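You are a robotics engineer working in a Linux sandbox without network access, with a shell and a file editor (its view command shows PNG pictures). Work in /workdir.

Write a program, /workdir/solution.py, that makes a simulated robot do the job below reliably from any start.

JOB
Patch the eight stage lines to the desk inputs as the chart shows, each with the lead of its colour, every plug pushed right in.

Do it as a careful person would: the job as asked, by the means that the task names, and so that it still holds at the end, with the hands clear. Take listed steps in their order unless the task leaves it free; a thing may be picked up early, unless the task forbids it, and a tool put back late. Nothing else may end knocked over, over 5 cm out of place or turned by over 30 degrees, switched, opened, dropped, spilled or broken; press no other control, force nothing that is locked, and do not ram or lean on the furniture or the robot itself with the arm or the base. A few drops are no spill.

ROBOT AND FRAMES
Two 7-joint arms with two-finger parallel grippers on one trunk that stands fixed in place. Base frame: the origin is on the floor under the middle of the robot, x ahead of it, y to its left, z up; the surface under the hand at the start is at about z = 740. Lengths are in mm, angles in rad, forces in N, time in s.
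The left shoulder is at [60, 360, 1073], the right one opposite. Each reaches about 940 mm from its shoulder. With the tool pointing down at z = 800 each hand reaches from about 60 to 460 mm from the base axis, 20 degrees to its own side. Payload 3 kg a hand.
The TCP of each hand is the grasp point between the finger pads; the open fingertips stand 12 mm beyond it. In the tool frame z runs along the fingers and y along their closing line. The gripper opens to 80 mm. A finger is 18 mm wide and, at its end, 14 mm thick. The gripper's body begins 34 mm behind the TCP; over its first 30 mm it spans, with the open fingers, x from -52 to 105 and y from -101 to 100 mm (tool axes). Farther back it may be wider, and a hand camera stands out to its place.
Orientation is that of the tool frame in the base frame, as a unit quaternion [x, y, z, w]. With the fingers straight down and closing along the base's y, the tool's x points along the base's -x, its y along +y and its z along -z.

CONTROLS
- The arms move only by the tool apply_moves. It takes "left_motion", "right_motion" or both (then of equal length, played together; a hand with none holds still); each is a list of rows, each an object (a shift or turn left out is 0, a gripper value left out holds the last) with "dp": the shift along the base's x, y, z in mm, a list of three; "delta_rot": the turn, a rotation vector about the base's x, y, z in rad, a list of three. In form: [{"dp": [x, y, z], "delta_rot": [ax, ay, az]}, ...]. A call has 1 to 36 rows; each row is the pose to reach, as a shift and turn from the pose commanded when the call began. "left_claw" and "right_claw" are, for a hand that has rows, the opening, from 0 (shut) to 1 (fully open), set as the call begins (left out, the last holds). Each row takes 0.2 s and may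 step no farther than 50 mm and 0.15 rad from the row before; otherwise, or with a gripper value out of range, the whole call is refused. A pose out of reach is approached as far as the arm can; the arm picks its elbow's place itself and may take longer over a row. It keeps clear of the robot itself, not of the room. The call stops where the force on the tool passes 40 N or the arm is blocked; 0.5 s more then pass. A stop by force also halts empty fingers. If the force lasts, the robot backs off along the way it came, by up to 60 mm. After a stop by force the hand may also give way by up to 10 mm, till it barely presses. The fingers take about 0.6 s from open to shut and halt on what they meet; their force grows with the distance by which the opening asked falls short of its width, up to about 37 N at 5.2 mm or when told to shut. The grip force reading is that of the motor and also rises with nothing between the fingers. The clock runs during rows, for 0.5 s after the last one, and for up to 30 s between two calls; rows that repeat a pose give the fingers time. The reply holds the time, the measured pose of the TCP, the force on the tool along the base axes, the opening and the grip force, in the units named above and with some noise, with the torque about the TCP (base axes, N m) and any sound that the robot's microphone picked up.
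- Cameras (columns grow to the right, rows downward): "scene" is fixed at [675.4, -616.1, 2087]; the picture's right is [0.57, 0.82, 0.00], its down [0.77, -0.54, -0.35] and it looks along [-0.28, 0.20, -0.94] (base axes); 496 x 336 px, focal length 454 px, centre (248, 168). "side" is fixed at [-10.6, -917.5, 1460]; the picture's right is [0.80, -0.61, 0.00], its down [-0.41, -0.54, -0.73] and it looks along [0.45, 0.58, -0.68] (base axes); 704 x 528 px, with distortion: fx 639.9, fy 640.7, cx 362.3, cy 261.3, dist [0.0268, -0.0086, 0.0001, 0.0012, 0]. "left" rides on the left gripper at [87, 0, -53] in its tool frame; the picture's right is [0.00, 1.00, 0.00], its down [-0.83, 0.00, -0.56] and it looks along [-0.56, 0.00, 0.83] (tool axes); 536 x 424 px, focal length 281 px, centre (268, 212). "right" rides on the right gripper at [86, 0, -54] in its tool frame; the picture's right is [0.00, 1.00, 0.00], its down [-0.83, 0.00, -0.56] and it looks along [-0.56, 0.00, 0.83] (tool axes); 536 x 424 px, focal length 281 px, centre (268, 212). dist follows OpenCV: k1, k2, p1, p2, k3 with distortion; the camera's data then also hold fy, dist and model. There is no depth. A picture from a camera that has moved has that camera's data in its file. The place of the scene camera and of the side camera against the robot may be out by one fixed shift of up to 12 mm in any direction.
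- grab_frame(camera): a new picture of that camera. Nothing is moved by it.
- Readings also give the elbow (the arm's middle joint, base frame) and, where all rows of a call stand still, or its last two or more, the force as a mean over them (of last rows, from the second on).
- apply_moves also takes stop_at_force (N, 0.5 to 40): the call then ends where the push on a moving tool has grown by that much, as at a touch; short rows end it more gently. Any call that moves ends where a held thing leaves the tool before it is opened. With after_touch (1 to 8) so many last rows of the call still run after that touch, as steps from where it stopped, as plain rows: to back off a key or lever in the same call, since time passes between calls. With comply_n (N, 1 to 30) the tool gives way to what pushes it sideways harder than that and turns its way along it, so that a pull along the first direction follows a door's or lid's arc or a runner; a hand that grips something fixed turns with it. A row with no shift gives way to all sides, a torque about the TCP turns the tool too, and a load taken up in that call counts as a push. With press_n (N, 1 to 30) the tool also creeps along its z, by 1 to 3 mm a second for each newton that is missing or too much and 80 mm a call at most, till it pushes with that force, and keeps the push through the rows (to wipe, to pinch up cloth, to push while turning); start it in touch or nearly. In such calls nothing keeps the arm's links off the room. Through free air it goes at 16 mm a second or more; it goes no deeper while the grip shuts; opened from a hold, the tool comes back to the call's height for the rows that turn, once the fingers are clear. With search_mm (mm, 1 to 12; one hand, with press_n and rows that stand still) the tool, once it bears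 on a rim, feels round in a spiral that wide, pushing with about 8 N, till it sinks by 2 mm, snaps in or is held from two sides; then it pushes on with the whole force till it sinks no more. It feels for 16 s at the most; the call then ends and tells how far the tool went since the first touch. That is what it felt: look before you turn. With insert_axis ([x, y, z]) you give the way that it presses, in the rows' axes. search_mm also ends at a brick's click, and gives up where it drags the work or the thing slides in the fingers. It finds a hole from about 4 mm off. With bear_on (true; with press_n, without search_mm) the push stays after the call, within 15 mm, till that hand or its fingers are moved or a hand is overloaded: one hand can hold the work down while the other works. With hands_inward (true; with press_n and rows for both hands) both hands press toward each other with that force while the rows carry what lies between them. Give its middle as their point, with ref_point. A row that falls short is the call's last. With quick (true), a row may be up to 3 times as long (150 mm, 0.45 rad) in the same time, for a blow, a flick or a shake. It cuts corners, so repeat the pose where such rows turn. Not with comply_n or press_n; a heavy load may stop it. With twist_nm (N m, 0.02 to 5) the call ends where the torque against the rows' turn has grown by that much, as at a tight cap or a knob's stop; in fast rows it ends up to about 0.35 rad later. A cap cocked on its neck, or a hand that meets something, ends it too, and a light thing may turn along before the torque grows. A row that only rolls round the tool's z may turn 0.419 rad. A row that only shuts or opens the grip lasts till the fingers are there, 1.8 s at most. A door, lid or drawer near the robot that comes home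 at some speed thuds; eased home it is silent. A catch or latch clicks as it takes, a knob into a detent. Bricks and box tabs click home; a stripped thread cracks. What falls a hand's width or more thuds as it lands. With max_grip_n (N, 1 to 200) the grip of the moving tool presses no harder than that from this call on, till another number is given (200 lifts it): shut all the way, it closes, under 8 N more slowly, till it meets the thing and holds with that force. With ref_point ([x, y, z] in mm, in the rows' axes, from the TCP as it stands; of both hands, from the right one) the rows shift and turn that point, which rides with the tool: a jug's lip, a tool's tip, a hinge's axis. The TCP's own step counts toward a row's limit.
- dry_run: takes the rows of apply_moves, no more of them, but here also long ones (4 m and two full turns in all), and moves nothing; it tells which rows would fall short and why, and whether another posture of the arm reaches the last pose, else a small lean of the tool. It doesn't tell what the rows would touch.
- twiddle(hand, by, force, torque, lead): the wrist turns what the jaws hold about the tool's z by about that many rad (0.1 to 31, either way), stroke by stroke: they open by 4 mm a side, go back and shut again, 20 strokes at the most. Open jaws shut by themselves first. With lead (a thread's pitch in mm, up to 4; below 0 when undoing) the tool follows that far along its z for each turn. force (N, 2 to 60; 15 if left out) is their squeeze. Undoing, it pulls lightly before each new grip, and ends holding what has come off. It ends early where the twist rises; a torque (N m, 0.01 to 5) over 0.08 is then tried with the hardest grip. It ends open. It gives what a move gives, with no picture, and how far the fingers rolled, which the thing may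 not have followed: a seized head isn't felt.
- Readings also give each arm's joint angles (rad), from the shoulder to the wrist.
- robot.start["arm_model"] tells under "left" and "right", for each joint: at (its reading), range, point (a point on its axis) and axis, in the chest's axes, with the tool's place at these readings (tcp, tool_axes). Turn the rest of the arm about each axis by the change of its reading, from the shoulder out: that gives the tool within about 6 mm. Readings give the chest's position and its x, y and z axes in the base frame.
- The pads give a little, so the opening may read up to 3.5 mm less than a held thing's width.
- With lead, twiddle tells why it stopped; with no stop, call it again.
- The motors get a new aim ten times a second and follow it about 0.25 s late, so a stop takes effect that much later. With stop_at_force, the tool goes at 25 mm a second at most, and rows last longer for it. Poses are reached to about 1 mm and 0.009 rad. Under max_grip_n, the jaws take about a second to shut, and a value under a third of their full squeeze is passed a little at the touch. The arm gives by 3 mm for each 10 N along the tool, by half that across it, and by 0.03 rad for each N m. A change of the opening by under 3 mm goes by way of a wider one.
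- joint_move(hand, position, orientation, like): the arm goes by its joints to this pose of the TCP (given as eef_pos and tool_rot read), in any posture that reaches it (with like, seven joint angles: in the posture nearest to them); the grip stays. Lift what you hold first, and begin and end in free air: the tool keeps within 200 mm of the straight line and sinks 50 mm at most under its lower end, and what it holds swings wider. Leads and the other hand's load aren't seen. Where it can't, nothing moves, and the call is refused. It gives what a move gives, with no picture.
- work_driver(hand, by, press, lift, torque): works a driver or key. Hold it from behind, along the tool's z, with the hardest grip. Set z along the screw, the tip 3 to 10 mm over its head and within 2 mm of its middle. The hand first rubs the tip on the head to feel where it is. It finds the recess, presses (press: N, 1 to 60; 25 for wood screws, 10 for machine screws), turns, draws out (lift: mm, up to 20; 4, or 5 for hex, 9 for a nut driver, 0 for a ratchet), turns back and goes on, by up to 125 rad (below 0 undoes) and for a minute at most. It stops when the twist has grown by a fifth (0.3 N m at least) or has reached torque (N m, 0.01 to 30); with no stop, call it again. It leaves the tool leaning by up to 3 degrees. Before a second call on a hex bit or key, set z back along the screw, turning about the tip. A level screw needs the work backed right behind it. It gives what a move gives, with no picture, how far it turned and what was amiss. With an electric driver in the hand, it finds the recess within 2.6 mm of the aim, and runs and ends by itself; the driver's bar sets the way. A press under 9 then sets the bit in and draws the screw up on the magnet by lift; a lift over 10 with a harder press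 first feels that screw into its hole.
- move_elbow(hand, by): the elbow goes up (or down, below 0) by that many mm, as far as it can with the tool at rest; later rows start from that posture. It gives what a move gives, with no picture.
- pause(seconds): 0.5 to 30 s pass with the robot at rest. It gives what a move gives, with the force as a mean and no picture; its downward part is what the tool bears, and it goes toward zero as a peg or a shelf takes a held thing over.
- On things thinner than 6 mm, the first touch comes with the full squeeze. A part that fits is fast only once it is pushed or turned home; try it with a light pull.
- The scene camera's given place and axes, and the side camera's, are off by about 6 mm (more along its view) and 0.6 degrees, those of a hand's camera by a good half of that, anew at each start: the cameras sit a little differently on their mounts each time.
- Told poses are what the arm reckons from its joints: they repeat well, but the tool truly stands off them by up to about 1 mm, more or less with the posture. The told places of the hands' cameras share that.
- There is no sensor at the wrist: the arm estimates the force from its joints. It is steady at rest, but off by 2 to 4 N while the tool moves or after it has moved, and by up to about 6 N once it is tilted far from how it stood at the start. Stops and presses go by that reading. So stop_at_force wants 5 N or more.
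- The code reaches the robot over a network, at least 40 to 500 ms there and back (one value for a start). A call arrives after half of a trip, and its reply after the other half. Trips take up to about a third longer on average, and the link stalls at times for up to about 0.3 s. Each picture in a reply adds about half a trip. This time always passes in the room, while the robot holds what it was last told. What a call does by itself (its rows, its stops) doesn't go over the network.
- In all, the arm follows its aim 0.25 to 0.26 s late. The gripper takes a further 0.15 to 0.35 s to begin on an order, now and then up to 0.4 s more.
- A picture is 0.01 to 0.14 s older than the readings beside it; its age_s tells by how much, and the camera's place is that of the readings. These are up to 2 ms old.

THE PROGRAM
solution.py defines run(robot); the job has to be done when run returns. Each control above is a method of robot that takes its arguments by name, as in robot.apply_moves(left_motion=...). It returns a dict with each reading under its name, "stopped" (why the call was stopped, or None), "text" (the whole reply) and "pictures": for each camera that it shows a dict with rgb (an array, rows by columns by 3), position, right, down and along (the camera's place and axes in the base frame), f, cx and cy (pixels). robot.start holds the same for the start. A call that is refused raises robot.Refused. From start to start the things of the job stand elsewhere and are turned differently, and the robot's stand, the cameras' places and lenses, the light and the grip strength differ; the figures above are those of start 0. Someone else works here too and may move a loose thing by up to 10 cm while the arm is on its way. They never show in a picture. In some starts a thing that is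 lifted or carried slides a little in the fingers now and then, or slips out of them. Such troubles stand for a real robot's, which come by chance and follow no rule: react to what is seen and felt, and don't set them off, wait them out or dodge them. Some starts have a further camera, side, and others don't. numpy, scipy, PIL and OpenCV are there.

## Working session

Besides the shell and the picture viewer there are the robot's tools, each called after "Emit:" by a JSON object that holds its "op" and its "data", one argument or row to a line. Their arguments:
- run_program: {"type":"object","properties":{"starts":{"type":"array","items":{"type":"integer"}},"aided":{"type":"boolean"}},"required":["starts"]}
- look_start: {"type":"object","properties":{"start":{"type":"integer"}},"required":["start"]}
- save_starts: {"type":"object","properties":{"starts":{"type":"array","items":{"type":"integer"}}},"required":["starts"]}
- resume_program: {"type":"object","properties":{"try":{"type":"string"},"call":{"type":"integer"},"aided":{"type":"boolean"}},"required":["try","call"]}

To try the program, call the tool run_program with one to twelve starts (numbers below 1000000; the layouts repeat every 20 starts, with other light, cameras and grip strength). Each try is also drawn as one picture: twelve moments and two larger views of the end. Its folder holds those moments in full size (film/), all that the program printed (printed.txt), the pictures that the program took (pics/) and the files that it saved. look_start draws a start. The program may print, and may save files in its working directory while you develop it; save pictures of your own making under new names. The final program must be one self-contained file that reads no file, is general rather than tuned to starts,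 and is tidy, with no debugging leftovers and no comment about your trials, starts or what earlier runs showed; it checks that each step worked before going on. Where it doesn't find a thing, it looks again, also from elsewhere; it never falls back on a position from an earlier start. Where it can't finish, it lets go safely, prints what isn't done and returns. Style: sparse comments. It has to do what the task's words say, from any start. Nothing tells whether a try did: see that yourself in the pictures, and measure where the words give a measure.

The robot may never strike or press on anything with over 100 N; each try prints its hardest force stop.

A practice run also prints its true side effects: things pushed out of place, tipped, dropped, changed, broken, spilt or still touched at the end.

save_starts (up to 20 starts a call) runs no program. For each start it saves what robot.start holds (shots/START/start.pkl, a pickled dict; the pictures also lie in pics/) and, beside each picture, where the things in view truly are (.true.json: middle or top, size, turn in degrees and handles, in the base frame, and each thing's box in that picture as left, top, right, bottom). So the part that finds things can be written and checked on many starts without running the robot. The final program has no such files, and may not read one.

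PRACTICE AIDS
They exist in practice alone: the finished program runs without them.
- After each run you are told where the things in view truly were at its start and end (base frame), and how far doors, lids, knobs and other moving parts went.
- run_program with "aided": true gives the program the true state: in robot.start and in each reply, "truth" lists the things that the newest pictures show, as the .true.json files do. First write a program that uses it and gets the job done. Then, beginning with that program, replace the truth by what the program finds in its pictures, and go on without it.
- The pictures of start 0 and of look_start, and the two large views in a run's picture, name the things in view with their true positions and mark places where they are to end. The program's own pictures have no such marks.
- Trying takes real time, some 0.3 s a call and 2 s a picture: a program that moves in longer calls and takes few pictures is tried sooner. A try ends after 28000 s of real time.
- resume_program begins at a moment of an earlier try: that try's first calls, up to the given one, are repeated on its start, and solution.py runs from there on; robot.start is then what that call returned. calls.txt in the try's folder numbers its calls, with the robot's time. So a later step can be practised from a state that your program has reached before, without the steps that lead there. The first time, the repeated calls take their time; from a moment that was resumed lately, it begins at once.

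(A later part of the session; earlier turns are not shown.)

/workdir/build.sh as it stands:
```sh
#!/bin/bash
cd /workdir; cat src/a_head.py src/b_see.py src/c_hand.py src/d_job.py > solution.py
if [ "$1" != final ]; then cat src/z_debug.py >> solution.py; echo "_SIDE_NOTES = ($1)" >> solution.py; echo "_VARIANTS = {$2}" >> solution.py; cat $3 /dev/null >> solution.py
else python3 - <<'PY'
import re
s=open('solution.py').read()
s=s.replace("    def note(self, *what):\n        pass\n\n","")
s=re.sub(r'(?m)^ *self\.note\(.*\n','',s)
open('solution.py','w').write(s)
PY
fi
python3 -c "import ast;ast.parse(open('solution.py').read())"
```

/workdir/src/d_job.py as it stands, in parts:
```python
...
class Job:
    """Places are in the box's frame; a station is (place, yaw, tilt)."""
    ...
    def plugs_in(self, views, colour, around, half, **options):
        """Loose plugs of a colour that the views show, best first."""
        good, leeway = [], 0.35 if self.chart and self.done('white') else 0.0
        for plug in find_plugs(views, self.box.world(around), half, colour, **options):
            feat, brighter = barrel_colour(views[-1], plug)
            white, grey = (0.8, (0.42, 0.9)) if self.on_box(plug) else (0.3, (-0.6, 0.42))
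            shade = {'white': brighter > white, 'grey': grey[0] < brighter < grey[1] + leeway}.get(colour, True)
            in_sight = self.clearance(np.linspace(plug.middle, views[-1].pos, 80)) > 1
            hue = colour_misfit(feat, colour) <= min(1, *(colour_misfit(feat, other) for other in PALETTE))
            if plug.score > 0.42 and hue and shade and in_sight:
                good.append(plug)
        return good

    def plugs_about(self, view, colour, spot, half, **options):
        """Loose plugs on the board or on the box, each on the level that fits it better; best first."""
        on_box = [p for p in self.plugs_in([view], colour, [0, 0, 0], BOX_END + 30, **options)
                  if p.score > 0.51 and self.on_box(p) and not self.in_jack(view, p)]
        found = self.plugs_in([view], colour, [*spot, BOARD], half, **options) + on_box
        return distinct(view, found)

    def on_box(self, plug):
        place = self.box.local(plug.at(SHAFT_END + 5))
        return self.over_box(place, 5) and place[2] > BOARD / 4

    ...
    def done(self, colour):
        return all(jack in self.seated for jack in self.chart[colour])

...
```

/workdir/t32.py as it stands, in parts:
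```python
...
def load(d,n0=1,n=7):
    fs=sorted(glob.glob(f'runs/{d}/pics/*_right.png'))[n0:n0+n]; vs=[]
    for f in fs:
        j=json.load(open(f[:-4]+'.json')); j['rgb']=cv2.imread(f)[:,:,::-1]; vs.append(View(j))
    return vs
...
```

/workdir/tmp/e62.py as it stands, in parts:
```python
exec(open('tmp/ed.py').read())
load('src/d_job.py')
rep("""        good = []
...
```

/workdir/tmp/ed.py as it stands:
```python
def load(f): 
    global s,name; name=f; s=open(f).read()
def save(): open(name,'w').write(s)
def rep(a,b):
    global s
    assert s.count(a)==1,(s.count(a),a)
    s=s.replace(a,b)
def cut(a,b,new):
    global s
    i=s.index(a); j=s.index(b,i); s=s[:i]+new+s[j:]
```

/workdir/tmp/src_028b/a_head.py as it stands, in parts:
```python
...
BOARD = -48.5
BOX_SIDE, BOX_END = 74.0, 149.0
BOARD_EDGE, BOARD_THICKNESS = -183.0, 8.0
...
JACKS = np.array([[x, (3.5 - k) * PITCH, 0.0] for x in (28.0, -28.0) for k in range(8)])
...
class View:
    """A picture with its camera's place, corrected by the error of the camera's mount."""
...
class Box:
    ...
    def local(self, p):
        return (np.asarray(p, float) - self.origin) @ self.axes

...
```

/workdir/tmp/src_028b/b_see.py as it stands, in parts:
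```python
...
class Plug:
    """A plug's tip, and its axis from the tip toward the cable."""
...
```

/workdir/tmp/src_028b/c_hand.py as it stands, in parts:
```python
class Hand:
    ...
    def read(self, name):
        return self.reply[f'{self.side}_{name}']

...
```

```bash
cd /workdir && grep -n "stopped" runs/028_start100/log.txt | cut -c1-330 | head -40
```

```text
40:    #40 apply_moves t=76.1 real=136 rows=8 p=[ -28.4 -119.5   29.3] F=[0.0, -2.1, 2.0] w=12.7 q=[1.3, 0.5, -1.3, 2.7, 1.0, 0.5, 0.3] heard: snap stopped in row 8 (right hand): the force on the tool changed by as much as was asked; the commanded pose now lies on the row's line, as far along as the tool got
90:    #80 apply_moves t=179.7 real=324 rows=2 p=[ 29.8 -88.7  65. ] F=[-1.0, 2.2, -0.6] w=19.7 q=[0.1, 0.1, -0.2, 2.6, 0.1, 0.5, -2.1] stopped in row 2 (right hand): the force on the tool changed by as much as was asked; the commanded pose now lies on the row's line, as far along as the tool got
91:    #81 apply_moves t=181.1 real=326 rows=3 p=[ 29.9 -88.1  74.4] F=[-1.7, 0.9, -0.6] w=19.7 q=[0.1, 0.1, -0.2, 2.6, 0.1, 0.5, -2.1] stopped in row 1 (right hand): the force on the tool changed by as much as was asked; the commanded pose now lies on the row's line, as far along as the tool got
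125:    #107 apply_moves t=240.2 real=440 rows=8 p=[-29.  -85.4  29.5] F=[-0.5, 0.7, 4.2] w=12.7 q=[1.4, 0.5, -1.3, 2.7, 1.1, 0.5, 0.4] heard: snap stopped in row 8 (right hand): the force on the tool changed by as much as was asked; the commanded pose now lies on the row's line, as far along as the tool got
216:    #174 apply_moves t=406.3 real=796 rows=8 p=[-27.2  15.2  35.6] F=[-2.2, -1.1, 4.4] w=12.5 q=[-0.6, 0.1, 0.7, 2.8, -0.3, 0.3, 1.7] heard: snap stopped in row 8 (right hand): the force on the tool changed by as much as was asked; the commanded pose now lies on the row's line, as far along as the tool got
249:    #201 apply_moves t=481.3 real=1102 rows=1 p=[ 29.2 -50.1  57.3] F=[1.2, -0.2, 0.1] w=12.7 q=[-0.0, 0.1, 0.0, 2.6, 0.2, 0.4, -1.7] stopped in row 1 (right hand): the force on the tool changed by as much as was asked; the commanded pose now lies on the row's line, as far along as the tool got
251:    #202 apply_moves t=486.9 real=1145 rows=3 p=[ 27.5 -50.7  29. ] F=[0.6, 0.3, 0.4] w=12.7 q=[-0.0, 0.2, 0.0, 2.6, 0.2, 0.3, -1.7] the right tool went since the first touch: [-1.0, 0.1, -18.6] heard: snap stopped in row 3 (right hand): it sank and bears again, or is held from two sides; the commanded pose is now the measur
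256:    #205 apply_moves t=491.8 real=1179 rows=2 p=[ 27.8 -53.   59.7] F=[-0.5, -2.0, -0.7] w=19.7 q=[-0.0, 0.1, 0.0, 2.6, 0.2, 0.4, -1.7] stopped in row 2 (right hand): the force on the tool changed by as much as was asked; the commanded pose now lies on the row's line, as far along as the tool got
308:    #245 apply_moves t=580.9 real=1486 rows=8 p=[-27.8 -51.7  27.9] F=[-3.3, -2.0, 2.5] w=12.7 q=[-1.8, -0.3, 2.0, 2.8, 0.9, 0.3, -0.2] heard: snap stopped in row 8 (right hand): the force on the tool changed by as much as was asked; the commanded pose now lies on the row's line, as far along as the tool got
345:    #273 apply_moves t=658.0 real=1814 rows=2 p=[  28.6 -118.3   60.2] F=[-2.3, -1.1, -0.5] w=19.7 q=[-1.2, 0.2, 1.0, 2.6, -0.3, 0.5, -1.5] stopped in row 2 (right hand): the force on the tool changed by as much as was asked; the commanded pose now lies on the row's line, as far along as the tool got
346:    #274 apply_moves t=659.1 real=1820 rows=3 p=[  28.4 -117.7   65.3] F=[-1.0, 0.2, -1.0] w=19.7 q=[-1.3, 0.2, 1.0, 2.6, -0.3, 0.5, -1.5] stopped in row 1 (right hand): the force on the tool changed by as much as was asked; the commanded pose now lies on the row's line, as far along as the tool got
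403:    #319 apply_moves t=772.9 real=2166 rows=2 p=[-132.6   22.7   36.2] F=[-1.0, -0.1, -2.7] w=0.0 q=[-0.0, 0.1, 0.2, 2.6, 0.1, 1.0, 0.1] stopped in row 2 (right hand): the held thing left the tool; the commanded pose is now the measured one
448:    #359 apply_moves t=887.2 real=2418 rows=18 p=[ 20.8  48.4 145. ] F=[-0.2, 0.3, 1.5] w=12.3 q=[-0.2, -0.1, 0.4, 2.6, 0.1, 0.7, -1.7] stopped in row 18 (right hand): the force on the tool passed its limit at 154 N (the readings are from after the stop); the commanded pose is now the measured one
456:    #366 apply_moves t=896.4 real=2486 rows=1 p=[28.  52.9 69.1] F=[-0.1, -1.3, 2.0] w=12.3 q=[-0.2, 0.1, 0.4, 2.6, -0.1, 0.5, -1.6] stopped in row 1 (right hand): the force on the tool changed by as much as was asked; the commanded pose now lies on the row's line, as far along as the tool got
458:    #367 apply_moves t=902.8 real=2531 rows=3 p=[26.3 55.  38.9] F=[-1.6, 1.5, 2.8] w=12.2 q=[-0.1, 0.2, 0.3, 2.6, -0.2, 0.4, -1.5] the right tool went since the first touch: [-1.3, 2.1, -29.9] heard: snap stopped in row 3 (right hand): it sank and bears again, or is held from two sides; the commanded pose is now the measure
464:    #371 apply_moves t=909.4 real=2574 rows=2 p=[30.3 44.  92.3] F=[-2.0, -1.2, -5.9] w=20.2 q=[-0.2, 0.0, 0.4, 2.6, -0.0, 0.5, -1.7] stopped in row 1 (right hand): the force on the tool changed by as much as was asked; the commanded pose now lies on the row's line, as far along as the tool got
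467:    #374 apply_moves t=913.7 real=2599 rows=3 p=[ 30.8  43.1 101.9] F=[-1.2, -1.3, -2.0] w=20.2 q=[-0.2, -0.0, 0.4, 2.6, 0.0, 0.6, -2.5] stopped in row 2 (right hand): the force on the tool changed by as much as was asked; the commanded pose now lies on the row's line, as far along as the tool got
470:    #377 apply_moves t=917.6 real=2623 rows=2 p=[30.2 43.7 99.5] F=[0.7, -0.2, -4.7] w=20.2 q=[-0.2, 0.0, 0.4, 2.6, 0.0, 0.5, -3.3] stopped in row 1 (right hand): the force on the tool changed by as much as was asked; the commanded pose now lies on the row's line, as far along as the tool got
546:    #436 apply_moves t=1066.6 real=3137 rows=2 p=[ 27.    6.4 108. ] F=[-2.0, -1.0, -2.0] w=19.5 q=[0.4, -0.0, -0.3, 2.6, 0.0, 0.6, -1.5] stopped in row 1 (right hand): the force on the tool changed by as much as was asked; the commanded pose now lies on the row's line, as far along as the tool got
580:    #462 apply_moves t=1127.7 real=3260 rows=8 p=[-27.8  83.3  28.6] F=[0.8, -1.1, 2.7] w=12.7 q=[-1.6, -0.3, 2.1, 2.7, 0.6, 0.4, 1.1] heard: snap stopped in row 8 (right hand): the force on the tool changed by as much as was asked; the commanded pose now lies on the row's line, as far along as the tool got
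599:    #477 apply_moves t=1165.3 real=3309 rows=4 p=[-109.4  231.7   53.8] F=[0.0, -0.9, -1.1] w=0.0 q=[-0.1, 0.1, 0.9, 2.7, -0.5, 0.4, -1.3] stopped in row 2 (right hand): the held thing left the tool; the commanded pose is now the measured one
628:    #503 apply_moves t=1237.4 real=3434 rows=1 p=[ 29.3 118.9  63.5] F=[-0.4, 0.3, 0.8] w=12.5 q=[-1.7, -0.3, 2.1, 2.5, 0.6, 0.5, -2.0] stopped in row 1 (right hand): the force on the tool changed by as much as was asked; the commanded pose now lies on the row's line, as far along as the tool got
630:    #504 apply_moves t=1242.0 real=3445 rows=3 p=[ 29.1 117.4  46.4] F=[-3.3, -0.3, 0.6] w=12.5 q=[-1.8, -0.4, 2.2, 2.5, 0.7, 0.6, -2.1] the right tool went since the first touch: [-0.5, -1.8, -16.5] stopped in row 3 (right hand): it sank and bears again, or is held from two sides; the commanded pose is now the measured one
709:    #564 apply_moves t=1394.4 real=3724 rows=2 p=[ 28.1  74.2 144.7] F=[0.3, -1.9, 0.7] w=19.7 q=[0.4, -0.1, -0.1, 2.6, 0.0, 0.7, -1.3] stopped in row 2 (right hand): the force on the tool changed by as much as was asked; the commanded pose now lies on the row's line, as far along as the tool got
716:    #570 apply_moves t=1407.4 real=3741 rows=2 p=[ 30.5 126.   59.1] F=[-0.1, 3.4, 6.0] w=0.0 q=[0.4, 0.2, -0.0, 2.5, 0.0, 0.4, -1.2] stopped in row 2 (right hand): the force on the tool changed by as much as was asked; the commanded pose now lies on the row's line, as far along as the tool got
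721:    #575 apply_moves t=1419.8 real=3760 rows=2 p=[33.3 88.7 57.9] F=[1.7, 1.3, 9.4] w=0.0 q=[0.3, 0.1, -0.0, 2.6, 0.0, 0.4, -1.3] stopped in row 2 (right hand): the force on the tool changed by as much as was asked; the commanded pose now lies on the row's line, as far along as the tool got
726:    #580 apply_moves t=1432.2 real=3779 rows=2 p=[34.5 50.4 62. ] F=[0.3, 0.7, 3.9] w=0.0 q=[0.3, 0.1, -0.1, 2.6, 0.0, 0.4, -1.4] stopped in row 2 (right hand): the force on the tool changed by as much as was asked; the commanded pose now lies on the row's line, as far along as the tool got
731:    #585 apply_moves t=1444.6 real=3799 rows=2 p=[35.4 19.6 58.4] F=[3.0, 1.1, 7.9] w=0.0 q=[0.2, 0.1, -0.1, 2.6, 0.0, 0.4, -1.4] stopped in row 2 (right hand): the force on the tool changed by as much as was asked; the commanded pose now lies on the row's line, as far along as the tool got
736:    #590 apply_moves t=1457.1 real=3818 rows=2 p=[ 30.6 -17.3  57.2] F=[0.8, 0.6, 6.7] w=0.0 q=[0.2, 0.1, -0.1, 2.6, 0.0, 0.4, -1.5] stopped in row 2 (right hand): the force on the tool changed by as much as was asked; the commanded pose now lies on the row's line, as far along as the tool got
738:    #592 apply_moves t=1461.2 real=3824 rows=3 p=[ 28.1 -17.2 128.8] F=[-0.8, 0.6, 0.2] w=0.0 q=[0.2, -0.1, -0.1, 2.6, -0.0, 0.6, -1.5] stopped in row 3 (right hand): the force on the tool changed by as much as was asked; the commanded pose now lies on the row's line, as far along as the tool got
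744:    #598 apply_moves t=1474.9 real=3847 rows=2 p=[ 34.9 -52.9  57.9] F=[1.9, -1.7, 8.4] w=0.0 q=[0.1, 0.1, -0.1, 2.6, 0.0, 0.4, -1.6] stopped in row 2 (right hand): the force on the tool changed by as much as was asked; the commanded pose now lies on the row's line, as far along as the tool got
749:    #603 apply_moves t=1487.1 real=3870 rows=2 p=[ 35.  -86.   65.2] F=[2.3, -1.4, 7.7] w=0.0 q=[0.1, 0.1, -0.2, 2.6, 0.0, 0.4, -1.7] stopped in row 2 (right hand): the force on the tool changed by as much as was asked; the commanded pose now lies on the row's line, as far along as the tool got
754:    #608 apply_moves t=1499.3 real=3891 rows=2 p=[  36.6 -121.6   61.3] F=[3.5, 0.3, 6.9] w=0.0 q=[0.0, 0.1, -0.2, 2.6, 0.1, 0.4, -1.8] stopped in row 2 (right hand): the force on the tool changed by as much as was asked; the commanded pose now lies on the row's line, as far along as the tool got
759:    #613 apply_moves t=1513.0 real=3911 rows=2 p=[-25.4 125.7  57.8] F=[-1.3, 3.4, 8.0] w=0.0 q=[0.3, 0.1, 0.1, 2.7, -0.0, 0.4, -1.1] stopped in row 2 (right hand): the force on the tool changed by as much as was asked; the commanded pose now lies on the row's line, as far along as the tool got
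764:    #618 apply_moves t=1525.5 real=3930 rows=2 p=[-24.   88.2  60.3] F=[-0.8, 2.7, 8.9] w=0.0 q=[0.2, 0.0, 0.1, 2.7, 0.0, 0.4, -1.2] stopped in row 2 (right hand): the force on the tool changed by as much as was asked; the commanded pose now lies on the row's line, as far along as the tool got
769:    #623 apply_moves t=1537.8 real=3952 rows=2 p=[-23.3  54.3  61.6] F=[1.4, 2.5, 3.9] w=0.0 q=[0.2, -0.0, 0.1, 2.8, -0.0, 0.4, -1.3] stopped in row 2 (right hand): the force on the tool changed by as much as was asked; the commanded pose now lies on the row's line, as far along as the tool got
774:    #628 apply_moves t=1550.0 real=3974 rows=2 p=[-22.7  19.   57.5] F=[2.8, -0.3, 6.5] w=0.0 q=[0.2, -0.0, -0.0, 2.8, -0.0, 0.3, -1.4] stopped in row 2 (right hand): the force on the tool changed by as much as was asked; the commanded pose now lies on the row's line, as far along as the tool got
779:    #633 apply_moves t=1562.6 real=4000 rows=2 p=[-22.3 -13.8  57.1] F=[0.7, 1.2, 7.3] w=0.0 q=[0.2, -0.0, -0.1, 2.8, -0.0, 0.4, -1.5] stopped in row 2 (right hand): the force on the tool changed by as much as was asked; the commanded pose now lies on the row's line, as far along as the tool got
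784:    #638 apply_moves t=1575.1 real=4026 rows=2 p=[-29.2 -49.1  57.3] F=[-3.5, 5.4, 7.7] w=0.0 q=[0.1, -0.0, -0.1, 2.8, 0.0, 0.4, -1.6] stopped in row 2 (right hand): the force on the tool changed by as much as was asked; the commanded pose now lies on the row's line, as far along as the tool got
789:    #643 apply_moves t=1587.7 real=4046 rows=2 p=[-19.6 -84.   58.1] F=[3.4, 0.7, 8.0] w=0.0 q=[0.1, -0.0, -0.2, 2.8, -0.0, 0.3, -1.7] stopped in row 2 (right hand): the force on the tool changed by as much as was asked; the commanded pose now lies on the row's line, as far along as the tool got
```

```bash
cd /workdir && cat > t50.py <<'EOF'
import sys,pickle,glob,cv2,re,numpy as np,time
from multiprocessing import Pool
for f in ('a_head','b_see','c_hand','d_job'): exec(open(f'src/{f}.py').read())
np.set_printoptions(precision=0,suppress=True)
CH={'red': (0, 9), 'orange': (1, 8), 'yellow': (5, 11), 'green': (2, 12), 'blue': (4, 14), 'purple': (3, 10), 'white': (6, 15), 'grey': (7, 13)}
def one(f):
    o=pickle.load(open(f,'rb')); v=View(o['pictures']['right'],o['mount'])
    j=Job.__new__(Job); j.box=j.desk=Box(*o['box']); j.seated=o['seated']; j.chart=CH; j.missed=[]
    cols=[c for c in CH if sum(k in j.seated for k in CH[c])==1]
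    colour=o['plugs'][0][3] if o['plugs'] else ('grey' if 'grey' in cols else cols[0])
    anchor=[k for k in CH[colour] if k in j.seated][0]
    c=j.box.local(o['pose'][0]); y=JACKS[anchor,1]; slopes=(0.05,0.4,0.8)
    def merit(plug):
        place = j.box.local(plug.middle)
        within = 30 < np.linalg.norm((place - JACKS[anchor])[:2]) < 280 and place[0] > BOARD_EDGE - 38
        return within * (plug.score - 0.25 * (place[0] > -BOX_SIDE))
    seen=j.plugs_about(v,colour,(c[0]-35,y),300,slopes=slopes,count=8); more=[]
    if max(map(merit,seen),default=0)<0.42:
        more=j.plugs_in([v],colour,[-BOX_SIDE-90,c[1]-25,BOARD],110,slopes=slopes)
    fm=lambda L:[(j.box.local(p.middle).round().tolist(),round(merit(p),2)) for p in L if merit(p)>0.3]
    old=[j.box.local(Plug(*p[:2]).middle).round().tolist() for p in o['plugs']]
    return f"{f[5:]} {colour} old={old} new={fm(seen)} more={fm(more)}"
fs=sorted(glob.glob('runs/028_start101/n*partner.pkl'))[8:]
for s in (100,102,103,105,108,110,111,113,114,115,119):
    for f in sorted(glob.glob(f'runs/028_start{s}/n*partner.pkl')):
        o=pickle.load(open(f,'rb'))
        if not o['plugs'] or o['plugs'][0][3]=='grey' or o['plugs'][0][2]<0.47: fs.append(f)
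with Pool(6) as p:
    for r in p.imap(one,fs): print(r,flush=True)
EOF
nproc; time timeout 200 python3 t50.py
```

```text
2
028_start101/n072_partner.pkl grey old=[] new=[] more=[]
028_start101/n075_partner.pkl grey old=[[-94.0, -48.0, -41.0]] new=[([-94.0, -48.0, -41.0], np.float64(0.46))] more=[]
028_start101/n079_partner.pkl grey old=[[-113.0, -49.0, -39.0]] new=[([-113.0, -49.0, -39.0], np.float64(0.53))] more=[]
028_start101/n092_partner.pkl grey old=[[-157.0, -231.0, -41.0]] new=[([-157.0, -231.0, -41.0], np.float64(0.45))] more=[]
028_start101/n097_partner.pkl grey old=[[-134.0, -4.0, -40.0]] new=[([-134.0, -4.0, -40.0], np.float64(0.53))] more=[]
028_start101/n109_partner.pkl grey old=[[-124.0, -92.0, -40.0]] new=[([-124.0, -92.0, -40.0], np.float64(0.5))] more=[]
028_start101/n120_partner.pkl green old=[[-129.0, 151.0, -40.0]] new=[([-129.0, 151.0, -40.0], np.float64(0.57))] more=[]
028_start101/n128_partner.pkl purple old=[[-134.0, 196.0, -41.0]] new=[([-134.0, 196.0, -41.0], np.float64(0.58))] more=[]
028_start101/n132_partner.pkl purple old=[[-135.0, 194.0, -41.0]] new=[([-135.0, 194.0, -41.0], np.float64(0.57))] more=[]
028_start101/n147_partner.pkl red old=[[-101.0, 267.0, -40.0]] new=[([-101.0, 267.0, -40.0], np.float64(0.57))] more=[]
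028_start101/n151_partner.pkl red old=[[-99.0, 265.0, -40.0]] new=[([-99.0, 265.0, -40.0], np.float64(0.6))] more=[]
028_start101/n159_partner.pkl orange old=[[-131.0, 251.0, -41.0]] new=[([-131.0, 251.0, -41.0], np.float64(0.59))] more=[]
028_start101/n201_partner.pkl grey old=[[115.0, 87.0, -41.0], [118.0, 25.0, -41.0]] new=[([115.0, 87.0, -40.0], np.float64(0.36)), ([118.0, 25.0, -41.0], np.float64(0.35)), ([-112.0, -76.0, -40.0], np.float64(0.57))] more=[]
028_start101/n205_partner.pkl grey old=[[120.0, 24.0, -41.0]] new=[([121.0, 24.0, -41.0], np.float64(0.36)), ([116.0, 86.0, -40.0], np.float64(0.35)), ([-110.0, -77.0, -40.0], np.float64(0.57))] more=[]
028_start101/n209_partner.pkl grey old=[] new=[([120.0, 24.0, -41.0], np.float64(0.36)), ([116.0, 86.0, -40.0], np.float64(0.35)), ([-110.0, -77.0, -40.0], np.float64(0.55))] more=[]
028_start101/n210_partner.pkl grey old=[] new=[([-110.0, -74.0, -40.0], np.float64(0.55))] more=[]
028_start101/n211_partner.pkl grey old=[] new=[([-111.0, -75.0, -39.0], np.float64(0.58))] more=[]
028_start101/n212_partner.pkl grey old=[[-113.0, -76.0, -40.0]] new=[([-113.0, -76.0, -40.0], np.float64(0.56))] more=[]
028_start101/n217_partner.pkl grey old=[[-94.0, -15.0, -41.0]] new=[([117.0, 85.0, -40.0], np.float64(0.37)), ([121.0, 23.0, -41.0], np.float64(0.34)), ([-94.0, -15.0, -41.0], np.float64(0.54))] more=[]
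028_start101/n221_partner.pkl grey old=[[-94.0, -15.0, -39.0]] new=[([117.0, 86.0, -41.0], np.float64(0.36)), ([120.0, 24.0, -41.0], np.float64(0.34)), ([-94.0, -15.0, -39.0], np.float64(0.52))] more=[]
028_start101/n225_partner.pkl grey old=[[-96.0, -11.0, -27.0]] new=[([119.0, 86.0, -41.0], np.float64(0.36)), ([122.0, 23.0, -41.0], np.float64(0.33)), ([-97.0, -11.0, -27.0], np.float64(0.48))] more=[]
028_start101/n230_partner.pkl grey old=[] new=[([117.0, 85.0, -41.0], np.float64(0.36)), ([-87.0, -87.0, -39.0], np.float64(0.55))] more=[]
028_start101/n231_partner.pkl grey old=[[-98.0, -98.0, -10.0]] new=[([-86.0, -82.0, -40.0], np.float64(0.58)), ([-98.0, -98.0, -10.0], np.float64(0.48)), ([-86.0, -69.0, -41.0], np.float64(0.46))] more=[]
028_start101/n235_partner.pkl grey old=[] new=[([117.0, 86.0, -40.0], np.float64(0.36)), ([120.0, 24.0, -41.0], np.float64(0.34)), ([-88.0, -79.0, -27.0], np.float64(0.56))] more=[]
028_start101/n236_partner.pkl grey old=[[-98.0, -97.0, -10.0]] new=[([-86.0, -81.0, -40.0], np.float64(0.58)), ([-98.0, -97.0, -10.0], np.float64(0.47)), ([-86.0, -69.0, -40.0], np.float64(0.46))] more=[]
028_start101/n240_partner.pkl grey old=[] new=[([117.0, 86.0, -41.0], np.float64(0.36)), ([120.0, 24.0, -41.0], np.float64(0.34)), ([-89.0, -78.0, -26.0], np.float64(0.55))] more=[]
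028_start101/n241_partner.pkl grey old=[] new=[([-86.0, -82.0, -41.0], np.float64(0.58)), ([-98.0, -98.0, -10.0], np.float64(0.46)), ([-86.0, -70.0, -40.0], np.float64(0.45))] more=[]
028_start101/n242_partner.pkl grey old=[[-87.0, -85.0, -41.0]] new=[([-88.0, -78.0, -26.0], np.float64(0.48))] more=[]
028_start101/n281_partner.pkl grey old=[[119.0, 22.0, -41.0], [117.0, 84.0, -41.0]] new=[([119.0, 22.0, -41.0], np.float64(0.34)), ([117.0, 84.0, -41.0], np.float64(0.33))] more=[([-115.0, -15.0, -40.0], np.float64(0.45))]
028_start100/n048_partner.pkl grey old=[[-131.0, 115.0, -40.0]] new=[([-131.0, 115.0, -40.0], np.float64(0.49))] more=[]
028_start102/n032_partner.pkl grey old=[[-134.0, 118.0, -40.0], [75.0, -59.0, 8.0]] new=[([-134.0, 118.0, -40.0], np.float64(0.59)), ([75.0, -59.0, 8.0], np.float64(0.31))] more=[]
028_start103/n033_partner.pkl grey old=[[-119.0, 136.0, -40.0]] new=[([107.0, -68.0, -25.0], np.float64(0.43)), ([-119.0, 136.0, -40.0], np.float64(0.59))] more=[]
028_start105/n031_partner.pkl grey old=[[-131.0, 119.0, -40.0]] new=[([-131.0, 119.0, -40.0], np.float64(0.51))] more=[]
028_start108/n039_partner.pkl grey old=[[-115.0, 134.0, -40.0]] new=[([-115.0, 134.0, -40.0], np.float64(0.55))] more=[]
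028_start110/n037_partner.pkl grey old=[[-136.0, 120.0, -40.0]] new=[([-136.0, 120.0, -40.0], np.float64(0.59))] more=[]
028_start111/n031_partner.pkl grey old=[[-134.0, 111.0, -41.0]] new=[([114.0, -67.0, -41.0], np.float64(0.3)), ([-134.0, 111.0, -40.0], np.float64(0.54))] more=[]
028_start113/n044_partner.pkl grey old=[[-132.0, 108.0, -40.0]] new=[([-132.0, 108.0, -40.0], np.float64(0.56))] more=[]
028_start115/n044_partner.pkl grey old=[[-122.0, 119.0, -41.0]] new=[([-122.0, 119.0, -41.0], np.float64(0.56))] more=[]
028_start119/n036_partner.pkl grey old=[[-137.0, 113.0, -40.0]] new=[([113.0, -67.0, -39.0], np.float64(0.3)), ([-137.0, 113.0, -40.0], np.float64(0.51))] more=[]
real	0m28.036s
user	0m53.575s
sys	0m0.491s
```

```bash
cd /workdir && cat > tmp/e63.py <<'EOF'
exec(open('tmp/ed.py').read())
load('src/d_job.py')
rep("""        good, leeway = [], 0.35 if self.chart and self.done('white') else 0.0
""","""        good, no_white = [], self.chart and self.done('white')
""")
rep("""            white, grey = (0.8, (0.42, 0.9)) if self.on_box(plug) else (0.3, (-0.6, 0.42))
            shade = {'white': brighter > white, 'grey': grey[0] < brighter < grey[1] + leeway}.get(colour, True)
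""","""            lightest = 0.77 if no_white and self.box.local(plug.middle)[0] < -BOX_SIDE else 0.42
            white, grey = (0.8, (0.42, 0.9)) if self.on_box(plug) else (0.3, (-0.6, lightest))
            shade = {'white': brighter > white, 'grey': grey[0] < brighter < grey[1]}.get(colour, True)
""")
save()
EOF
python3 tmp/e63.py; timeout 200 python3 t50.py | sed 's/np.float64//g' | tail -28
cat > t51.py <<'EOF'
import sys,pickle,glob,cv2,re,numpy as np,time
from multiprocessing import Pool
for f in ('a_head','b_see','c_hand','d_job'): exec(open(f'src/{f}.py').read())
CH={'red': (0, 9), 'orange': (1, 8), 'yellow': (5, 11), 'green': (2, 12), 'blue': (4, 14), 'purple': (3, 10), 'white': (6, 15), 'grey': (7, 13)}
def one(f):
    o=pickle.load(open(f,'rb')); v=View(o['pictures']['right'],o['mount'])
    j=Job.__new__(Job); j.box=j.desk=Box(*o['box']); j.seated=o['seated']; j.chart=CH; j.missed=[]
    c=j.box.local(o['pose'][0])
    seen=j.plugs_about(v,'grey',(c[0]-40,c[1]),240)
    old=[(j.box.local(Plug(*p[:2]).middle).round().tolist(),round(p[2],2)) for p in o['plugs']]
    return f"{f[5:]} {j.done('white')} old={old} new={[(j.box.local(p.middle).round().tolist(),round(p.score,2)) for p in seen]}"
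fs=[]
for f in sorted(glob.glob('runs/02[78]_start*/n*lead.pkl')):
    o=pickle.load(open(f,'rb'))
    if o['plugs'] and o['plugs'][0][3]=='grey': fs.append(f)
with Pool(2) as p:
    for r in p.imap(one,fs): print(r,flush=True)
EOF
timeout 200 python3 t51.py
```

```text
028_start101/n159_partner.pkl orange old=[[-131.0, 251.0, -41.0]] new=[([-131.0, 251.0, -41.0], (0.59))] more=[]
028_start101/n201_partner.pkl grey old=[[115.0, 87.0, -41.0], [118.0, 25.0, -41.0]] new=[([115.0, 87.0, -40.0], (0.36)), ([118.0, 25.0, -41.0], (0.35)), ([-112.0, -76.0, -40.0], (0.57))] more=[]
028_start101/n205_partner.pkl grey old=[[120.0, 24.0, -41.0]] new=[([121.0, 24.0, -41.0], (0.36)), ([116.0, 86.0, -40.0], (0.35)), ([-110.0, -77.0, -40.0], (0.57))] more=[]
028_start101/n209_partner.pkl grey old=[] new=[([120.0, 24.0, -41.0], (0.36)), ([116.0, 86.0, -40.0], (0.35)), ([-110.0, -77.0, -40.0], (0.55))] more=[]
028_start101/n210_partner.pkl grey old=[] new=[([-110.0, -74.0, -40.0], (0.55))] more=[]
028_start101/n211_partner.pkl grey old=[] new=[([-111.0, -75.0, -39.0], (0.58))] more=[]
028_start101/n212_partner.pkl grey old=[[-113.0, -76.0, -40.0]] new=[([-113.0, -76.0, -40.0], (0.56))] more=[]
028_start101/n217_partner.pkl grey old=[[-94.0, -15.0, -41.0]] new=[([117.0, 85.0, -40.0], (0.37)), ([121.0, 23.0, -41.0], (0.34)), ([-94.0, -15.0, -41.0], (0.54))] more=[]
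028_start101/n221_partner.pkl grey old=[[-94.0, -15.0, -39.0]] new=[([117.0, 86.0, -41.0], (0.36)), ([120.0, 24.0, -41.0], (0.34)), ([-94.0, -15.0, -39.0], (0.52))] more=[]
028_start101/n225_partner.pkl grey old=[[-96.0, -11.0, -27.0]] new=[([119.0, 86.0, -41.0], (0.36)), ([122.0, 23.0, -41.0], (0.33)), ([-97.0, -11.0, -27.0], (0.48))] more=[]
028_start101/n230_partner.pkl grey old=[] new=[([117.0, 85.0, -41.0], (0.36)), ([-87.0, -87.0, -39.0], (0.55))] more=[]
028_start101/n231_partner.pkl grey old=[[-98.0, -98.0, -10.0]] new=[([-86.0, -82.0, -40.0], (0.58)), ([-98.0, -98.0, -10.0], (0.48)), ([-86.0, -69.0, -41.0], (0.46))] more=[]
028_start101/n235_partner.pkl grey old=[] new=[([117.0, 86.0, -40.0], (0.36)), ([120.0, 24.0, -41.0], (0.34)), ([-88.0, -79.0, -27.0], (0.56))] more=[]
028_start101/n236_partner.pkl grey old=[[-98.0, -97.0, -10.0]] new=[([-86.0, -81.0, -40.0], (0.58)), ([-98.0, -97.0, -10.0], (0.47)), ([-86.0, -69.0, -40.0], (0.46))] more=[]
028_start101/n240_partner.pkl grey old=[] new=[([117.0, 86.0, -41.0], (0.36)), ([120.0, 24.0, -41.0], (0.34)), ([-89.0, -78.0, -26.0], (0.55))] more=[]
028_start101/n241_partner.pkl grey old=[] new=[([-86.0, -82.0, -41.0], (0.58)), ([-98.0, -98.0, -10.0], (0.46)), ([-86.0, -70.0, -40.0], (0.45))] more=[]
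028_start101/n242_partner.pkl grey old=[[-87.0, -85.0, -41.0]] new=[([-88.0, -78.0, -26.0], (0.48))] more=[]
028_start101/n281_partner.pkl grey old=[[119.0, 22.0, -41.0], [117.0, 84.0, -41.0]] new=[([119.0, 22.0, -41.0], (0.34)), ([117.0, 84.0, -41.0], (0.33))] more=[([-115.0, -15.0, -40.0], (0.45))]
028_start100/n048_partner.pkl grey old=[[-131.0, 115.0, -40.0]] new=[([-131.0, 115.0, -40.0], (0.49))] more=[]
028_start102/n032_partner.pkl grey old=[[-134.0, 118.0, -40.0], [75.0, -59.0, 8.0]] new=[([-134.0, 118.0, -40.0], (0.59)), ([75.0, -59.0, 8.0], (0.31))] more=[]
028_start103/n033_partner.pkl grey old=[[-119.0, 136.0, -40.0]] new=[([-119.0, 136.0, -40.0], (0.59))] more=[]
028_start105/n031_partner.pkl grey old=[[-131.0, 119.0, -40.0]] new=[([-131.0, 119.0, -40.0], (0.51))] more=[]
028_start108/n039_partner.pkl grey old=[[-115.0, 134.0, -40.0]] new=[([-115.0, 134.0, -40.0], (0.55))] more=[]
028_start110/n037_partner.pkl grey old=[[-136.0, 120.0, -40.0]] new=[([-136.0, 120.0, -40.0], (0.59))] more=[]
028_start111/n031_partner.pkl grey old=[[-134.0, 111.0, -41.0]] new=[([-134.0, 111.0, -40.0], (0.54))] more=[]
028_start113/n044_partner.pkl grey old=[[-132.0, 108.0, -40.0]] new=[([-132.0, 108.0, -40.0], (0.56))] more=[]
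028_start115/n044_partner.pkl grey old=[[-122.0, 119.0, -41.0]] new=[([-122.0, 119.0, -41.0], (0.56))] more=[]
028_start119/n036_partner.pkl grey old=[[-137.0, 113.0, -40.0]] new=[([-137.0, 113.0, -40.0], (0.51))] more=[]
027_start78/n028_lead.pkl True old=[([-0.0, -234.0, -40.0], 0.56), ([38.0, -234.0, -40.0], 0.55)] new=[([-0.0, -234.0, -40.0], 0.56), ([38.0, -234.0, -40.0], 0.55)]
027_start79/n031_lead.pkl True old=[([37.0, -234.0, -39.0], 0.49), ([-0.0, -234.0, -40.0], 0.47)] new=[([49.0, 13.0, 7.0], 0.51), ([38.0, -234.0, -39.0], 0.49), ([-0.0, -234.0, -40.0], 0.47), ([-136.0, -248.0, -40.0], 0.43)]
027_start79/n032_lead.pkl True old=[([38.0, -234.0, -40.0], 0.49), ([-0.0, -234.0, -40.0], 0.47)] new=[([38.0, -234.0, -40.0], 0.49), ([-1.0, -235.0, -41.0], 0.47)]
027_start79/n033_lead.pkl True old=[([38.0, -234.0, -40.0], 0.49), ([22.0, 262.0, -41.0], 0.48)] new=[([22.0, 262.0, -40.0], 0.48), ([21.0, 224.0, -41.0], 0.43)]
027_start79/n034_lead.pkl True old=[([-1.0, -235.0, -41.0], 0.55), ([118.0, -13.0, -41.0], 0.54)] new=[([-1.0, -235.0, -41.0], 0.55), ([119.0, -14.0, -41.0], 0.49), ([49.0, -220.0, -42.0], 0.48)]
027_start80/n031_lead.pkl True old=[([39.0, -235.0, -40.0], 0.56), ([0.0, -235.0, -40.0], 0.54)] new=[([39.0, -235.0, -40.0], 0.56), ([0.0, -235.0, -40.0], 0.54)]
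027_start81/n047_lead.pkl True old=[([39.0, -234.0, -40.0], 0.54), ([0.0, -235.0, -40.0], 0.53)] new=[([39.0, -234.0, -40.0], 0.54), ([0.0, -235.0, -40.0], 0.53)]
027_start82/n032_lead.pkl True old=[([1.0, -234.0, -40.0], 0.53), ([38.0, -234.0, -39.0], 0.49)] new=[([1.0, -234.0, -39.0], 0.54), ([39.0, -233.0, -40.0], 0.49)]
027_start83/n033_lead.pkl True old=[([108.0, 19.0, -41.0], 0.6), ([-0.0, -234.0, -39.0], 0.55)] new=[([108.0, 19.0, -41.0], 0.6), ([-0.0, -234.0, -40.0], 0.55), ([38.0, -235.0, -40.0], 0.54)]
027_start84/n032_lead.pkl True old=[([38.0, -235.0, -40.0], 0.57), ([-1.0, -235.0, -40.0], 0.57)] new=[([38.0, -235.0, -40.0], 0.57), ([-1.0, -235.0, -40.0], 0.57)]
027_start85/n027_lead.pkl True old=[([38.0, -235.0, -41.0], 0.51), ([-0.0, -235.0, -41.0], 0.51)] new=[([38.0, -235.0, -41.0], 0.51), ([-0.0, -235.0, -40.0], 0.51)]
027_start86/n031_lead.pkl True old=[([-0.0, -235.0, -40.0], 0.52), ([37.0, -235.0, -39.0], 0.52)] new=[([-0.0, -235.0, -40.0], 0.52), ([37.0, -235.0, -39.0], 0.52)]
027_start87/n032_lead.pkl True old=[([38.0, -234.0, -40.0], 0.55), ([0.0, -234.0, -39.0], 0.5)] new=[([38.0, -234.0, -40.0], 0.55), ([0.0, -234.0, -39.0], 0.5)]
027_start88/n026_lead.pkl True old=[([38.0, -234.0, -40.0], 0.55), ([0.0, -234.0, -40.0], 0.52)] new=[([38.0, -234.0, -40.0], 0.55), ([0.0, -234.0, -40.0], 0.52)]
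027_start92/n027_lead.pkl True old=[([-0.0, -234.0, -40.0], 0.53), ([38.0, -234.0, -39.0], 0.53)] new=[([-0.0, -234.0, -40.0], 0.54), ([38.0, -234.0, -40.0], 0.53)]
028_start100/n037_lead.pkl True old=[([-0.0, -234.0, -41.0], 0.49), ([38.0, -233.0, -39.0], 0.45)] new=[([-0.0, -234.0, -40.0], 0.49), ([38.0, -233.0, -39.0], 0.44)]
028_start100/n038_lead.pkl True old=[([0.0, -234.0, -41.0], 0.5), ([38.0, -233.0, -39.0], 0.45)] new=[([0.0, -234.0, -41.0], 0.5)]
028_start100/n039_lead.pkl True old=[([0.0, -234.0, -41.0], 0.5), ([17.0, 258.0, -41.0], 0.47)] new=[([17.0, 257.0, -40.0], 0.47), ([21.0, 223.0, -41.0], 0.44)]
028_start100/n040_lead.pkl True old=[([46.0, -222.0, -41.0], 0.51), ([0.0, -234.0, -41.0], 0.5)] new=[([46.0, -222.0, -41.0], 0.51), ([90.0, -206.0, -39.0], 0.48)]
028_start100/n044_lead.pkl True old=[([0.0, -233.0, -40.0], 0.51), ([38.0, -234.0, -41.0], 0.49)] new=[([0.0, -233.0, -40.0], 0.51), ([38.0, -233.0, -39.0], 0.49), ([-135.0, -210.0, -40.0], 0.43)]
028_start101/n037_lead.pkl True old=[([-1.0, -234.0, -40.0], 0.5), ([37.0, -234.0, -40.0], 0.48)] new=[([-1.0, -234.0, -40.0], 0.5), ([37.0, -234.0, -40.0], 0.48)]
028_start101/n038_lead.pkl True old=[([38.0, -235.0, -39.0], 0.52), ([-1.0, -234.0, -40.0], 0.5)] new=[([38.0, -235.0, -39.0], 0.52), ([-0.0, -235.0, -40.0], 0.49)]
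028_start101/n042_lead.pkl True old=[([-1.0, -235.0, -40.0], 0.49), ([37.0, -235.0, -40.0], 0.5)] new=[([37.0, -235.0, -39.0], 0.5), ([-1.0, -235.0, -40.0], 0.49)]
028_start101/n043_lead.pkl True old=[([-1.0, -235.0, -40.0], 0.51), ([38.0, -236.0, -41.0], 0.51)] new=[([38.0, -235.0, -41.0], 0.51), ([-0.0, -235.0, -40.0], 0.5)]
028_start102/n028_lead.pkl True old=[([38.0, -234.0, -40.0], 0.56), ([-0.0, -234.0, -40.0], 0.52)] new=[([38.0, -234.0, -40.0], 0.56), ([-0.0, -234.0, -40.0], 0.52)]
028_start103/n028_lead.pkl True old=[([-169.0, 339.0, -41.0], 0.49), ([12.0, 228.0, -33.0], 0.46)] new=[([-169.0, 339.0, -41.0], 0.49), ([16.0, 227.0, -39.0], 0.47), ([19.0, 254.0, -40.0], 0.45)]
028_start103/n029_lead.pkl True old=[([38.0, -234.0, -40.0], 0.61), ([0.0, -234.0, -40.0], 0.57)] new=[([38.0, -234.0, -40.0], 0.61), ([0.0, -234.0, -40.0], 0.57)]
028_start105/n027_lead.pkl True old=[([-0.0, -235.0, -40.0], 0.52), ([37.0, -234.0, -40.0], 0.49)] new=[([-0.0, -234.0, -39.0], 0.52), ([37.0, -234.0, -40.0], 0.49)]
028_start108/n035_lead.pkl True old=[([-1.0, -235.0, -40.0], 0.56), ([37.0, -235.0, -39.0], 0.55)] new=[([-1.0, -235.0, -40.0], 0.56), ([37.0, -235.0, -40.0], 0.55)]
028_start110/n033_lead.pkl True old=[([38.0, -234.0, -40.0], 0.54), ([-0.0, -234.0, -40.0], 0.54)] new=[([38.0, -234.0, -40.0], 0.55), ([52.0, 17.0, 8.0], 0.54), ([0.0, -234.0, -40.0], 0.54)]
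028_start111/n027_lead.pkl True old=[([38.0, -234.0, -40.0], 0.57), ([0.0, -236.0, -41.0], 0.52)] new=[([38.0, -235.0, -39.0], 0.57), ([0.0, -236.0, -41.0], 0.52)]
028_start113/n040_lead.pkl True old=[([104.0, -16.0, -40.0], 0.59), ([38.0, -234.0, -40.0], 0.54)] new=[([104.0, -16.0, -39.0], 0.59), ([38.0, -234.0, -39.0], 0.55), ([-0.0, -234.0, -40.0], 0.53)]
028_start115/n040_lead.pkl True old=[([38.0, -235.0, -40.0], 0.57), ([-1.0, -235.0, -41.0], 0.51)] new=[([38.0, -235.0, -40.0], 0.57), ([49.0, 16.0, 8.0], 0.54), ([-1.0, -235.0, -41.0], 0.51)]
028_start119/n032_lead.pkl True old=[([-0.0, -234.0, -40.0], 0.53), ([38.0, -234.0, -40.0], 0.48)] new=[([-0.0, -234.0, -40.0], 0.53), ([38.0, -234.0, -41.0], 0.48)]
```

```bash
cd /workdir && sed -n 425,470p runs/028_start100/log.txt | cut -c1-250
```

```text
    #339 apply_moves t=827.3 real=2255 rows=2 p=[-146.    72.7   20.4] F=[-0.2, -2.7, -1.2] w=16.7 q=[-0.1, -0.1, 0.6, 3.0, 0.1, 0.4, 0.4]
    #340 apply_moves t=829.1 real=2256 rows=5 p=[-146.2   72.7   20.8] F=[0.6, -1.6, -0.3] w=30.7 q=[-0.1, -0.1, 0.6, 3.0, 0.1, 0.4, 0.4]
    #341 apply_moves t=835.7 real=2263 rows=4 p=[-146.7   72.7  170.7] F=[-0.4, -0.2, -1.2] w=30.7 q=[0.0, -0.7, 0.4, 2.9, 0.4, 1.0, 0.1]
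    #342 apply_moves t=836.9 real=2264 rows=3 p=[-90.3  92.3 170.8] F=[-2.9, -1.0, 0.8] w=79.9 q=[-0.1, -0.2, 0.4, 2.6, 0.2, 1.2, 0.2]
    box 1.0 0.75 [ 0.7 -0.4  0. ] 0.1
n065_partner [('green', array([-118.,   33.,  -41.]), 'hd', 33, 'sl', 0, 0.58)]
    #344 apply_moves t=840.6 real=2269 rows=7 p=[-123.4   28.5  170.2] F=[-0.9, -0.5, -0.1] w=53.8 q=[-0.2, -0.8, 0.6, 3.0, 0.4, 0.9, 0.7]
    #345 apply_moves t=844.7 real=2273 rows=2 p=[-123.8   28.6   82.7] F=[-1.7, -1.5, 0.1] w=42.6 q=[-0.3, -0.4, 0.7, 3.0, 0.3, 0.6, 0.8]
n066_side []
    #347 apply_moves t=847.9 real=2277 rows=12 p=[-123.8   28.9   82.6] F=[-2.3, 0.9, -0.5] w=42.6 q=[-0.0, -0.3, 0.4, 3.0, 0.2, 0.6, -0.4]
n067_pick [('green', array([-118.,   33.,  -41.]), 'hd', 33, 'sl', 2, 0.55)]
    #349 dry every row is in reach
grip 1.7 [-124.    30.5  -33. ] [33.5  1.6 42. ]
    #350 apply_moves t=854.6 real=2288 rows=4 p=[-123.9   30.   -31.9] F=[0.9, -1.7, 1.5] w=42.6 q=[-0.3, 0.3, 0.3, 2.8, -1.4, 0.2, 0.8]
    #351 apply_moves t=857.6 real=2295 rows=1 p=[-124.    29.8  -32. ] F=[0.7, -1.8, 1.5] w=12.9 q=[-0.3, 0.3, 0.3, 2.8, -1.4, 0.2, 0.8]
    #352 apply_moves t=859.4 real=2301 rows=1 p=[-124.3   29.9   -2.2] F=[-2.4, -0.4, -1.8] w=12.9 q=[-0.5, 0.1, 0.7, 3.0, -0.6, 0.3, 0.2]
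    #353 apply_moves t=866.3 real=2323 rows=4 p=[-135.1   30.2  155.7] F=[0.0, -1.3, -1.7] w=12.9 q=[-0.2, -0.7, 0.6, 3.0, 0.4, 1.0, -0.8]
    #354 apply_moves t=869.7 real=2336 rows=8 p=[-135.3   23.1  100.9] F=[-2.1, 0.6, 0.5] w=12.9 q=[-0.6, -0.2, 0.8, 2.7, 0.2, 1.2, 0.0]
    #355 apply_moves t=873.3 real=2348 rows=2 p=[-131.3   22.    26.2] F=[-0.7, 0.0, -0.4] w=12.9 q=[-0.6, 0.2, 0.8, 2.6, -0.0, 1.0, 0.2]
at wall
    #356 apply_moves t=876.4 real=2360 rows=9 p=[-79.2  21.9  47.4] F=[-2.5, -0.5, -0.8] w=13.2 q=[-0.5, -0.1, 0.8, 3.0, 0.4, 0.2, -0.0]
upright
    #357 apply_moves t=877.8 real=2365 rows=4 p=[-85.4  22.6  47.5] F=[-1.1, -0.4, -0.3] w=12.6 q=[-0.5, -0.1, 0.8, 3.0, 0.4, 0.2, -0.0]
    #359 apply_moves t=887.2 real=2418 rows=18 p=[ 20.8  48.4 145. ] F=[-0.2, 0.3, 1.5] w=12.3 q=[-0.2, -0.1, 0.4, 2.6, 0.1, 0.7, -1.7] stopped in row 18 (right hand): the force on the tool passed its limit at 154 N (the readings are from after the s
n068_snag [] [ 20.8  48.4 145. ]
    #361 apply_moves t=889.0 real=2432 rows=1 p=[ 21.   48.6 169.9] F=[-2.9, -0.4, -3.6] w=12.3 q=[-0.2, -0.2, 0.4, 2.6, 0.1, 0.8, -1.7]
    #362 apply_moves t=890.6 real=2443 rows=1 p=[ 28.3  51.3 144.7] F=[0.0, -1.4, 0.8] w=12.3 q=[-0.2, -0.1, 0.4, 2.6, 0.1, 0.7, -1.8]
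    #363 apply_moves t=893.6 real=2465 rows=2 p=[27.9 51.3 83.8] F=[-2.3, -0.7, 0.7] w=12.3 q=[-0.2, 0.0, 0.4, 2.6, -0.0, 0.5, -1.7]
n069_held [('green', '', 'hd', 0, 'sl', -90, 0.42)] [ 1.3 -0.1 71.6] -0.3
    box 0.68 0.74 [-0.3  0.3  0. ] 0.13
    #365 apply_moves t=895.0 real=2475 rows=2 p=[27.7 52.4 78.4] F=[-2.6, 0.8, 1.3] w=12.3 q=[-0.2, 0.1, 0.4, 2.6, -0.1, 0.5, -1.7]
    #366 apply_moves t=896.4 real=2486 rows=1 p=[28.  52.9 69.1] F=[-0.1, -1.3, 2.0] w=12.3 q=[-0.2, 0.1, 0.4, 2.6, -0.1, 0.5, -1.6] stopped in row 1 (right hand): the force on the tool changed by as much as was asked; the commanded pose now lies on 
entered 2.5
    #367 apply_moves t=902.8 real=2531 rows=3 p=[26.3 55.  38.9] F=[-1.6, 1.5, 2.8] w=12.2 q=[-0.1, 0.2, 0.3, 2.6, -0.2, 0.4, -1.5] the right tool went since the first touch: [-1.3, 2.1, -29.9] heard: snap stopped in row 3 (right hand): it sank and b
    #368 apply_moves t=904.0 real=2540 rows=3 p=[26.7 54.6 39. ] F=[-4.2, -0.7, 12.4] w=12.2 q=[-0.2, 0.2, 0.4, 2.6, -0.2, 0.4, -1.6]
pushed True [ 0.7 -0.2 32.6] [-4.2, -0.7, 12.4] 1
in C True 0 1
    #369 apply_moves t=905.4 real=2549 rows=4 p=[26.8 54.7 38.9] F=[-1.3, -0.7, 0.6] w=20.2 q=[-0.2, 0.2, 0.4, 2.6, -0.2, 0.4, -1.6]
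    #370 apply_moves t=907.9 real=2567 rows=2 p=[30.5 43.5 83. ] F=[-2.3, -0.7, -3.3] w=20.2 q=[-0.2, 0.1, 0.4, 2.6, -0.0, 0.5, -1.7]
    #371 apply_moves t=909.4 real=2574 rows=2 p=[30.3 44.  92.3] F=[-2.0, -1.2, -5.9] w=20.2 q=[-0.2, 0.0, 0.4, 2.6, -0.0, 0.5, -1.7] stopped in row 1 (right hand): the force on the tool changed by as much as was asked; the commanded pose now lies on
n070_snag [] [30.3 44.  92.3] [-2.0, -1.2, -5.9]
    #373 apply_moves t=911.3 real=2586 rows=6 p=[31.3 43.2 68.3] F=[-1.2, -1.6, 1.7] w=20.2 q=[-0.2, 0.1, 0.4, 2.6, -0.1, 0.5, -2.4]
    #374 apply_moves t=913.7 real=2599 rows=3 p=[ 30.8  43.1 101.9] F=[-1.2, -1.3, -2.0] w=20.2 q=[-0.2, -0.0, 0.4, 2.6, 0.0, 0.6, -2.5] stopped in row 2 (right hand): the force on the tool changed by as much as was asked; the commanded pose now lies
n071_snag [] [ 30.8  43.1 101.9] [-1.2, -1.3, -2.0]
    #376 apply_moves t=915.7 real=2613 rows=6 p=[30.8 44.2 76.7] F=[0.4, -1.0, -0.9] w=20.3 q=[-0.2, 0.1, 0.4, 2.6, -0.1, 0.5, -3.2]
    #377 apply_moves t=917.6 real=2623 rows=2 p=[30.2 43.7 99.5] F=[0.7, -0.2, -4.7] w=20.2 q=[-0.2, 0.0, 0.4, 2.6, 0.0, 0.5, -3.3] stopped in row 1 (right hand): the force on the tool changed by as much as was asked; the commanded pose now lies on t
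```

```bash
cd /workdir && ./build.sh "" "" && (timeout 100 python3 mock.py 006_start0 009_start0 016_start0 2>&1 | tail -15); ./build.sh final && python3 tmp/lint.py | grep -v "undefined top"; awk 'length>125{print FILENAME": "FNR": "length}' solution.py; wc -l solution.py; grep -n "note\|open(\|pickle" solution.py
```

```text
unused top ['run']
[]
1386 solution.py
```

```bash
cd /workdir && python3 - <<'EOF'
import re,glob,numpy as np
# check the joint-7 unwrap rule against logged poses: yaw from grips vs q7
rows=[]
for f in glob.glob('runs/028_start*/log.txt'):
    L=open(f).read().split('\n')
    for i,l in enumerate(L):
        if l.startswith('grip '):
            m=re.findall(r'\[([^\]]*)\]',l); yaw=float(m[1].split()[0])
            q=re.search(r'q=\[([^\]]*)\]',L[i+1])
            if q:
                q=[float(x) for x in q.group(1).split(',')]
                lowest=-135-np.clip(np.degrees(q[6])+25,-70,70)
                rows.append((yaw,q[6],lowest,((yaw-lowest)%360+lowest)-yaw,f[5:17],q[1],q[2]))
bad=[r for r in rows if abs(r[3])>1]
print(len(rows),len(bad)); 
for r in bad: print(r)
print('min margin low',min(r[0]-r[2] for r in rows if abs(r[3])<1),'high',min(r[2]+360-r[0] for r in rows if abs(r[3])<1))
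EOF
```

```text
201 0
min margin low 114.8 high 79.1112661460753
```

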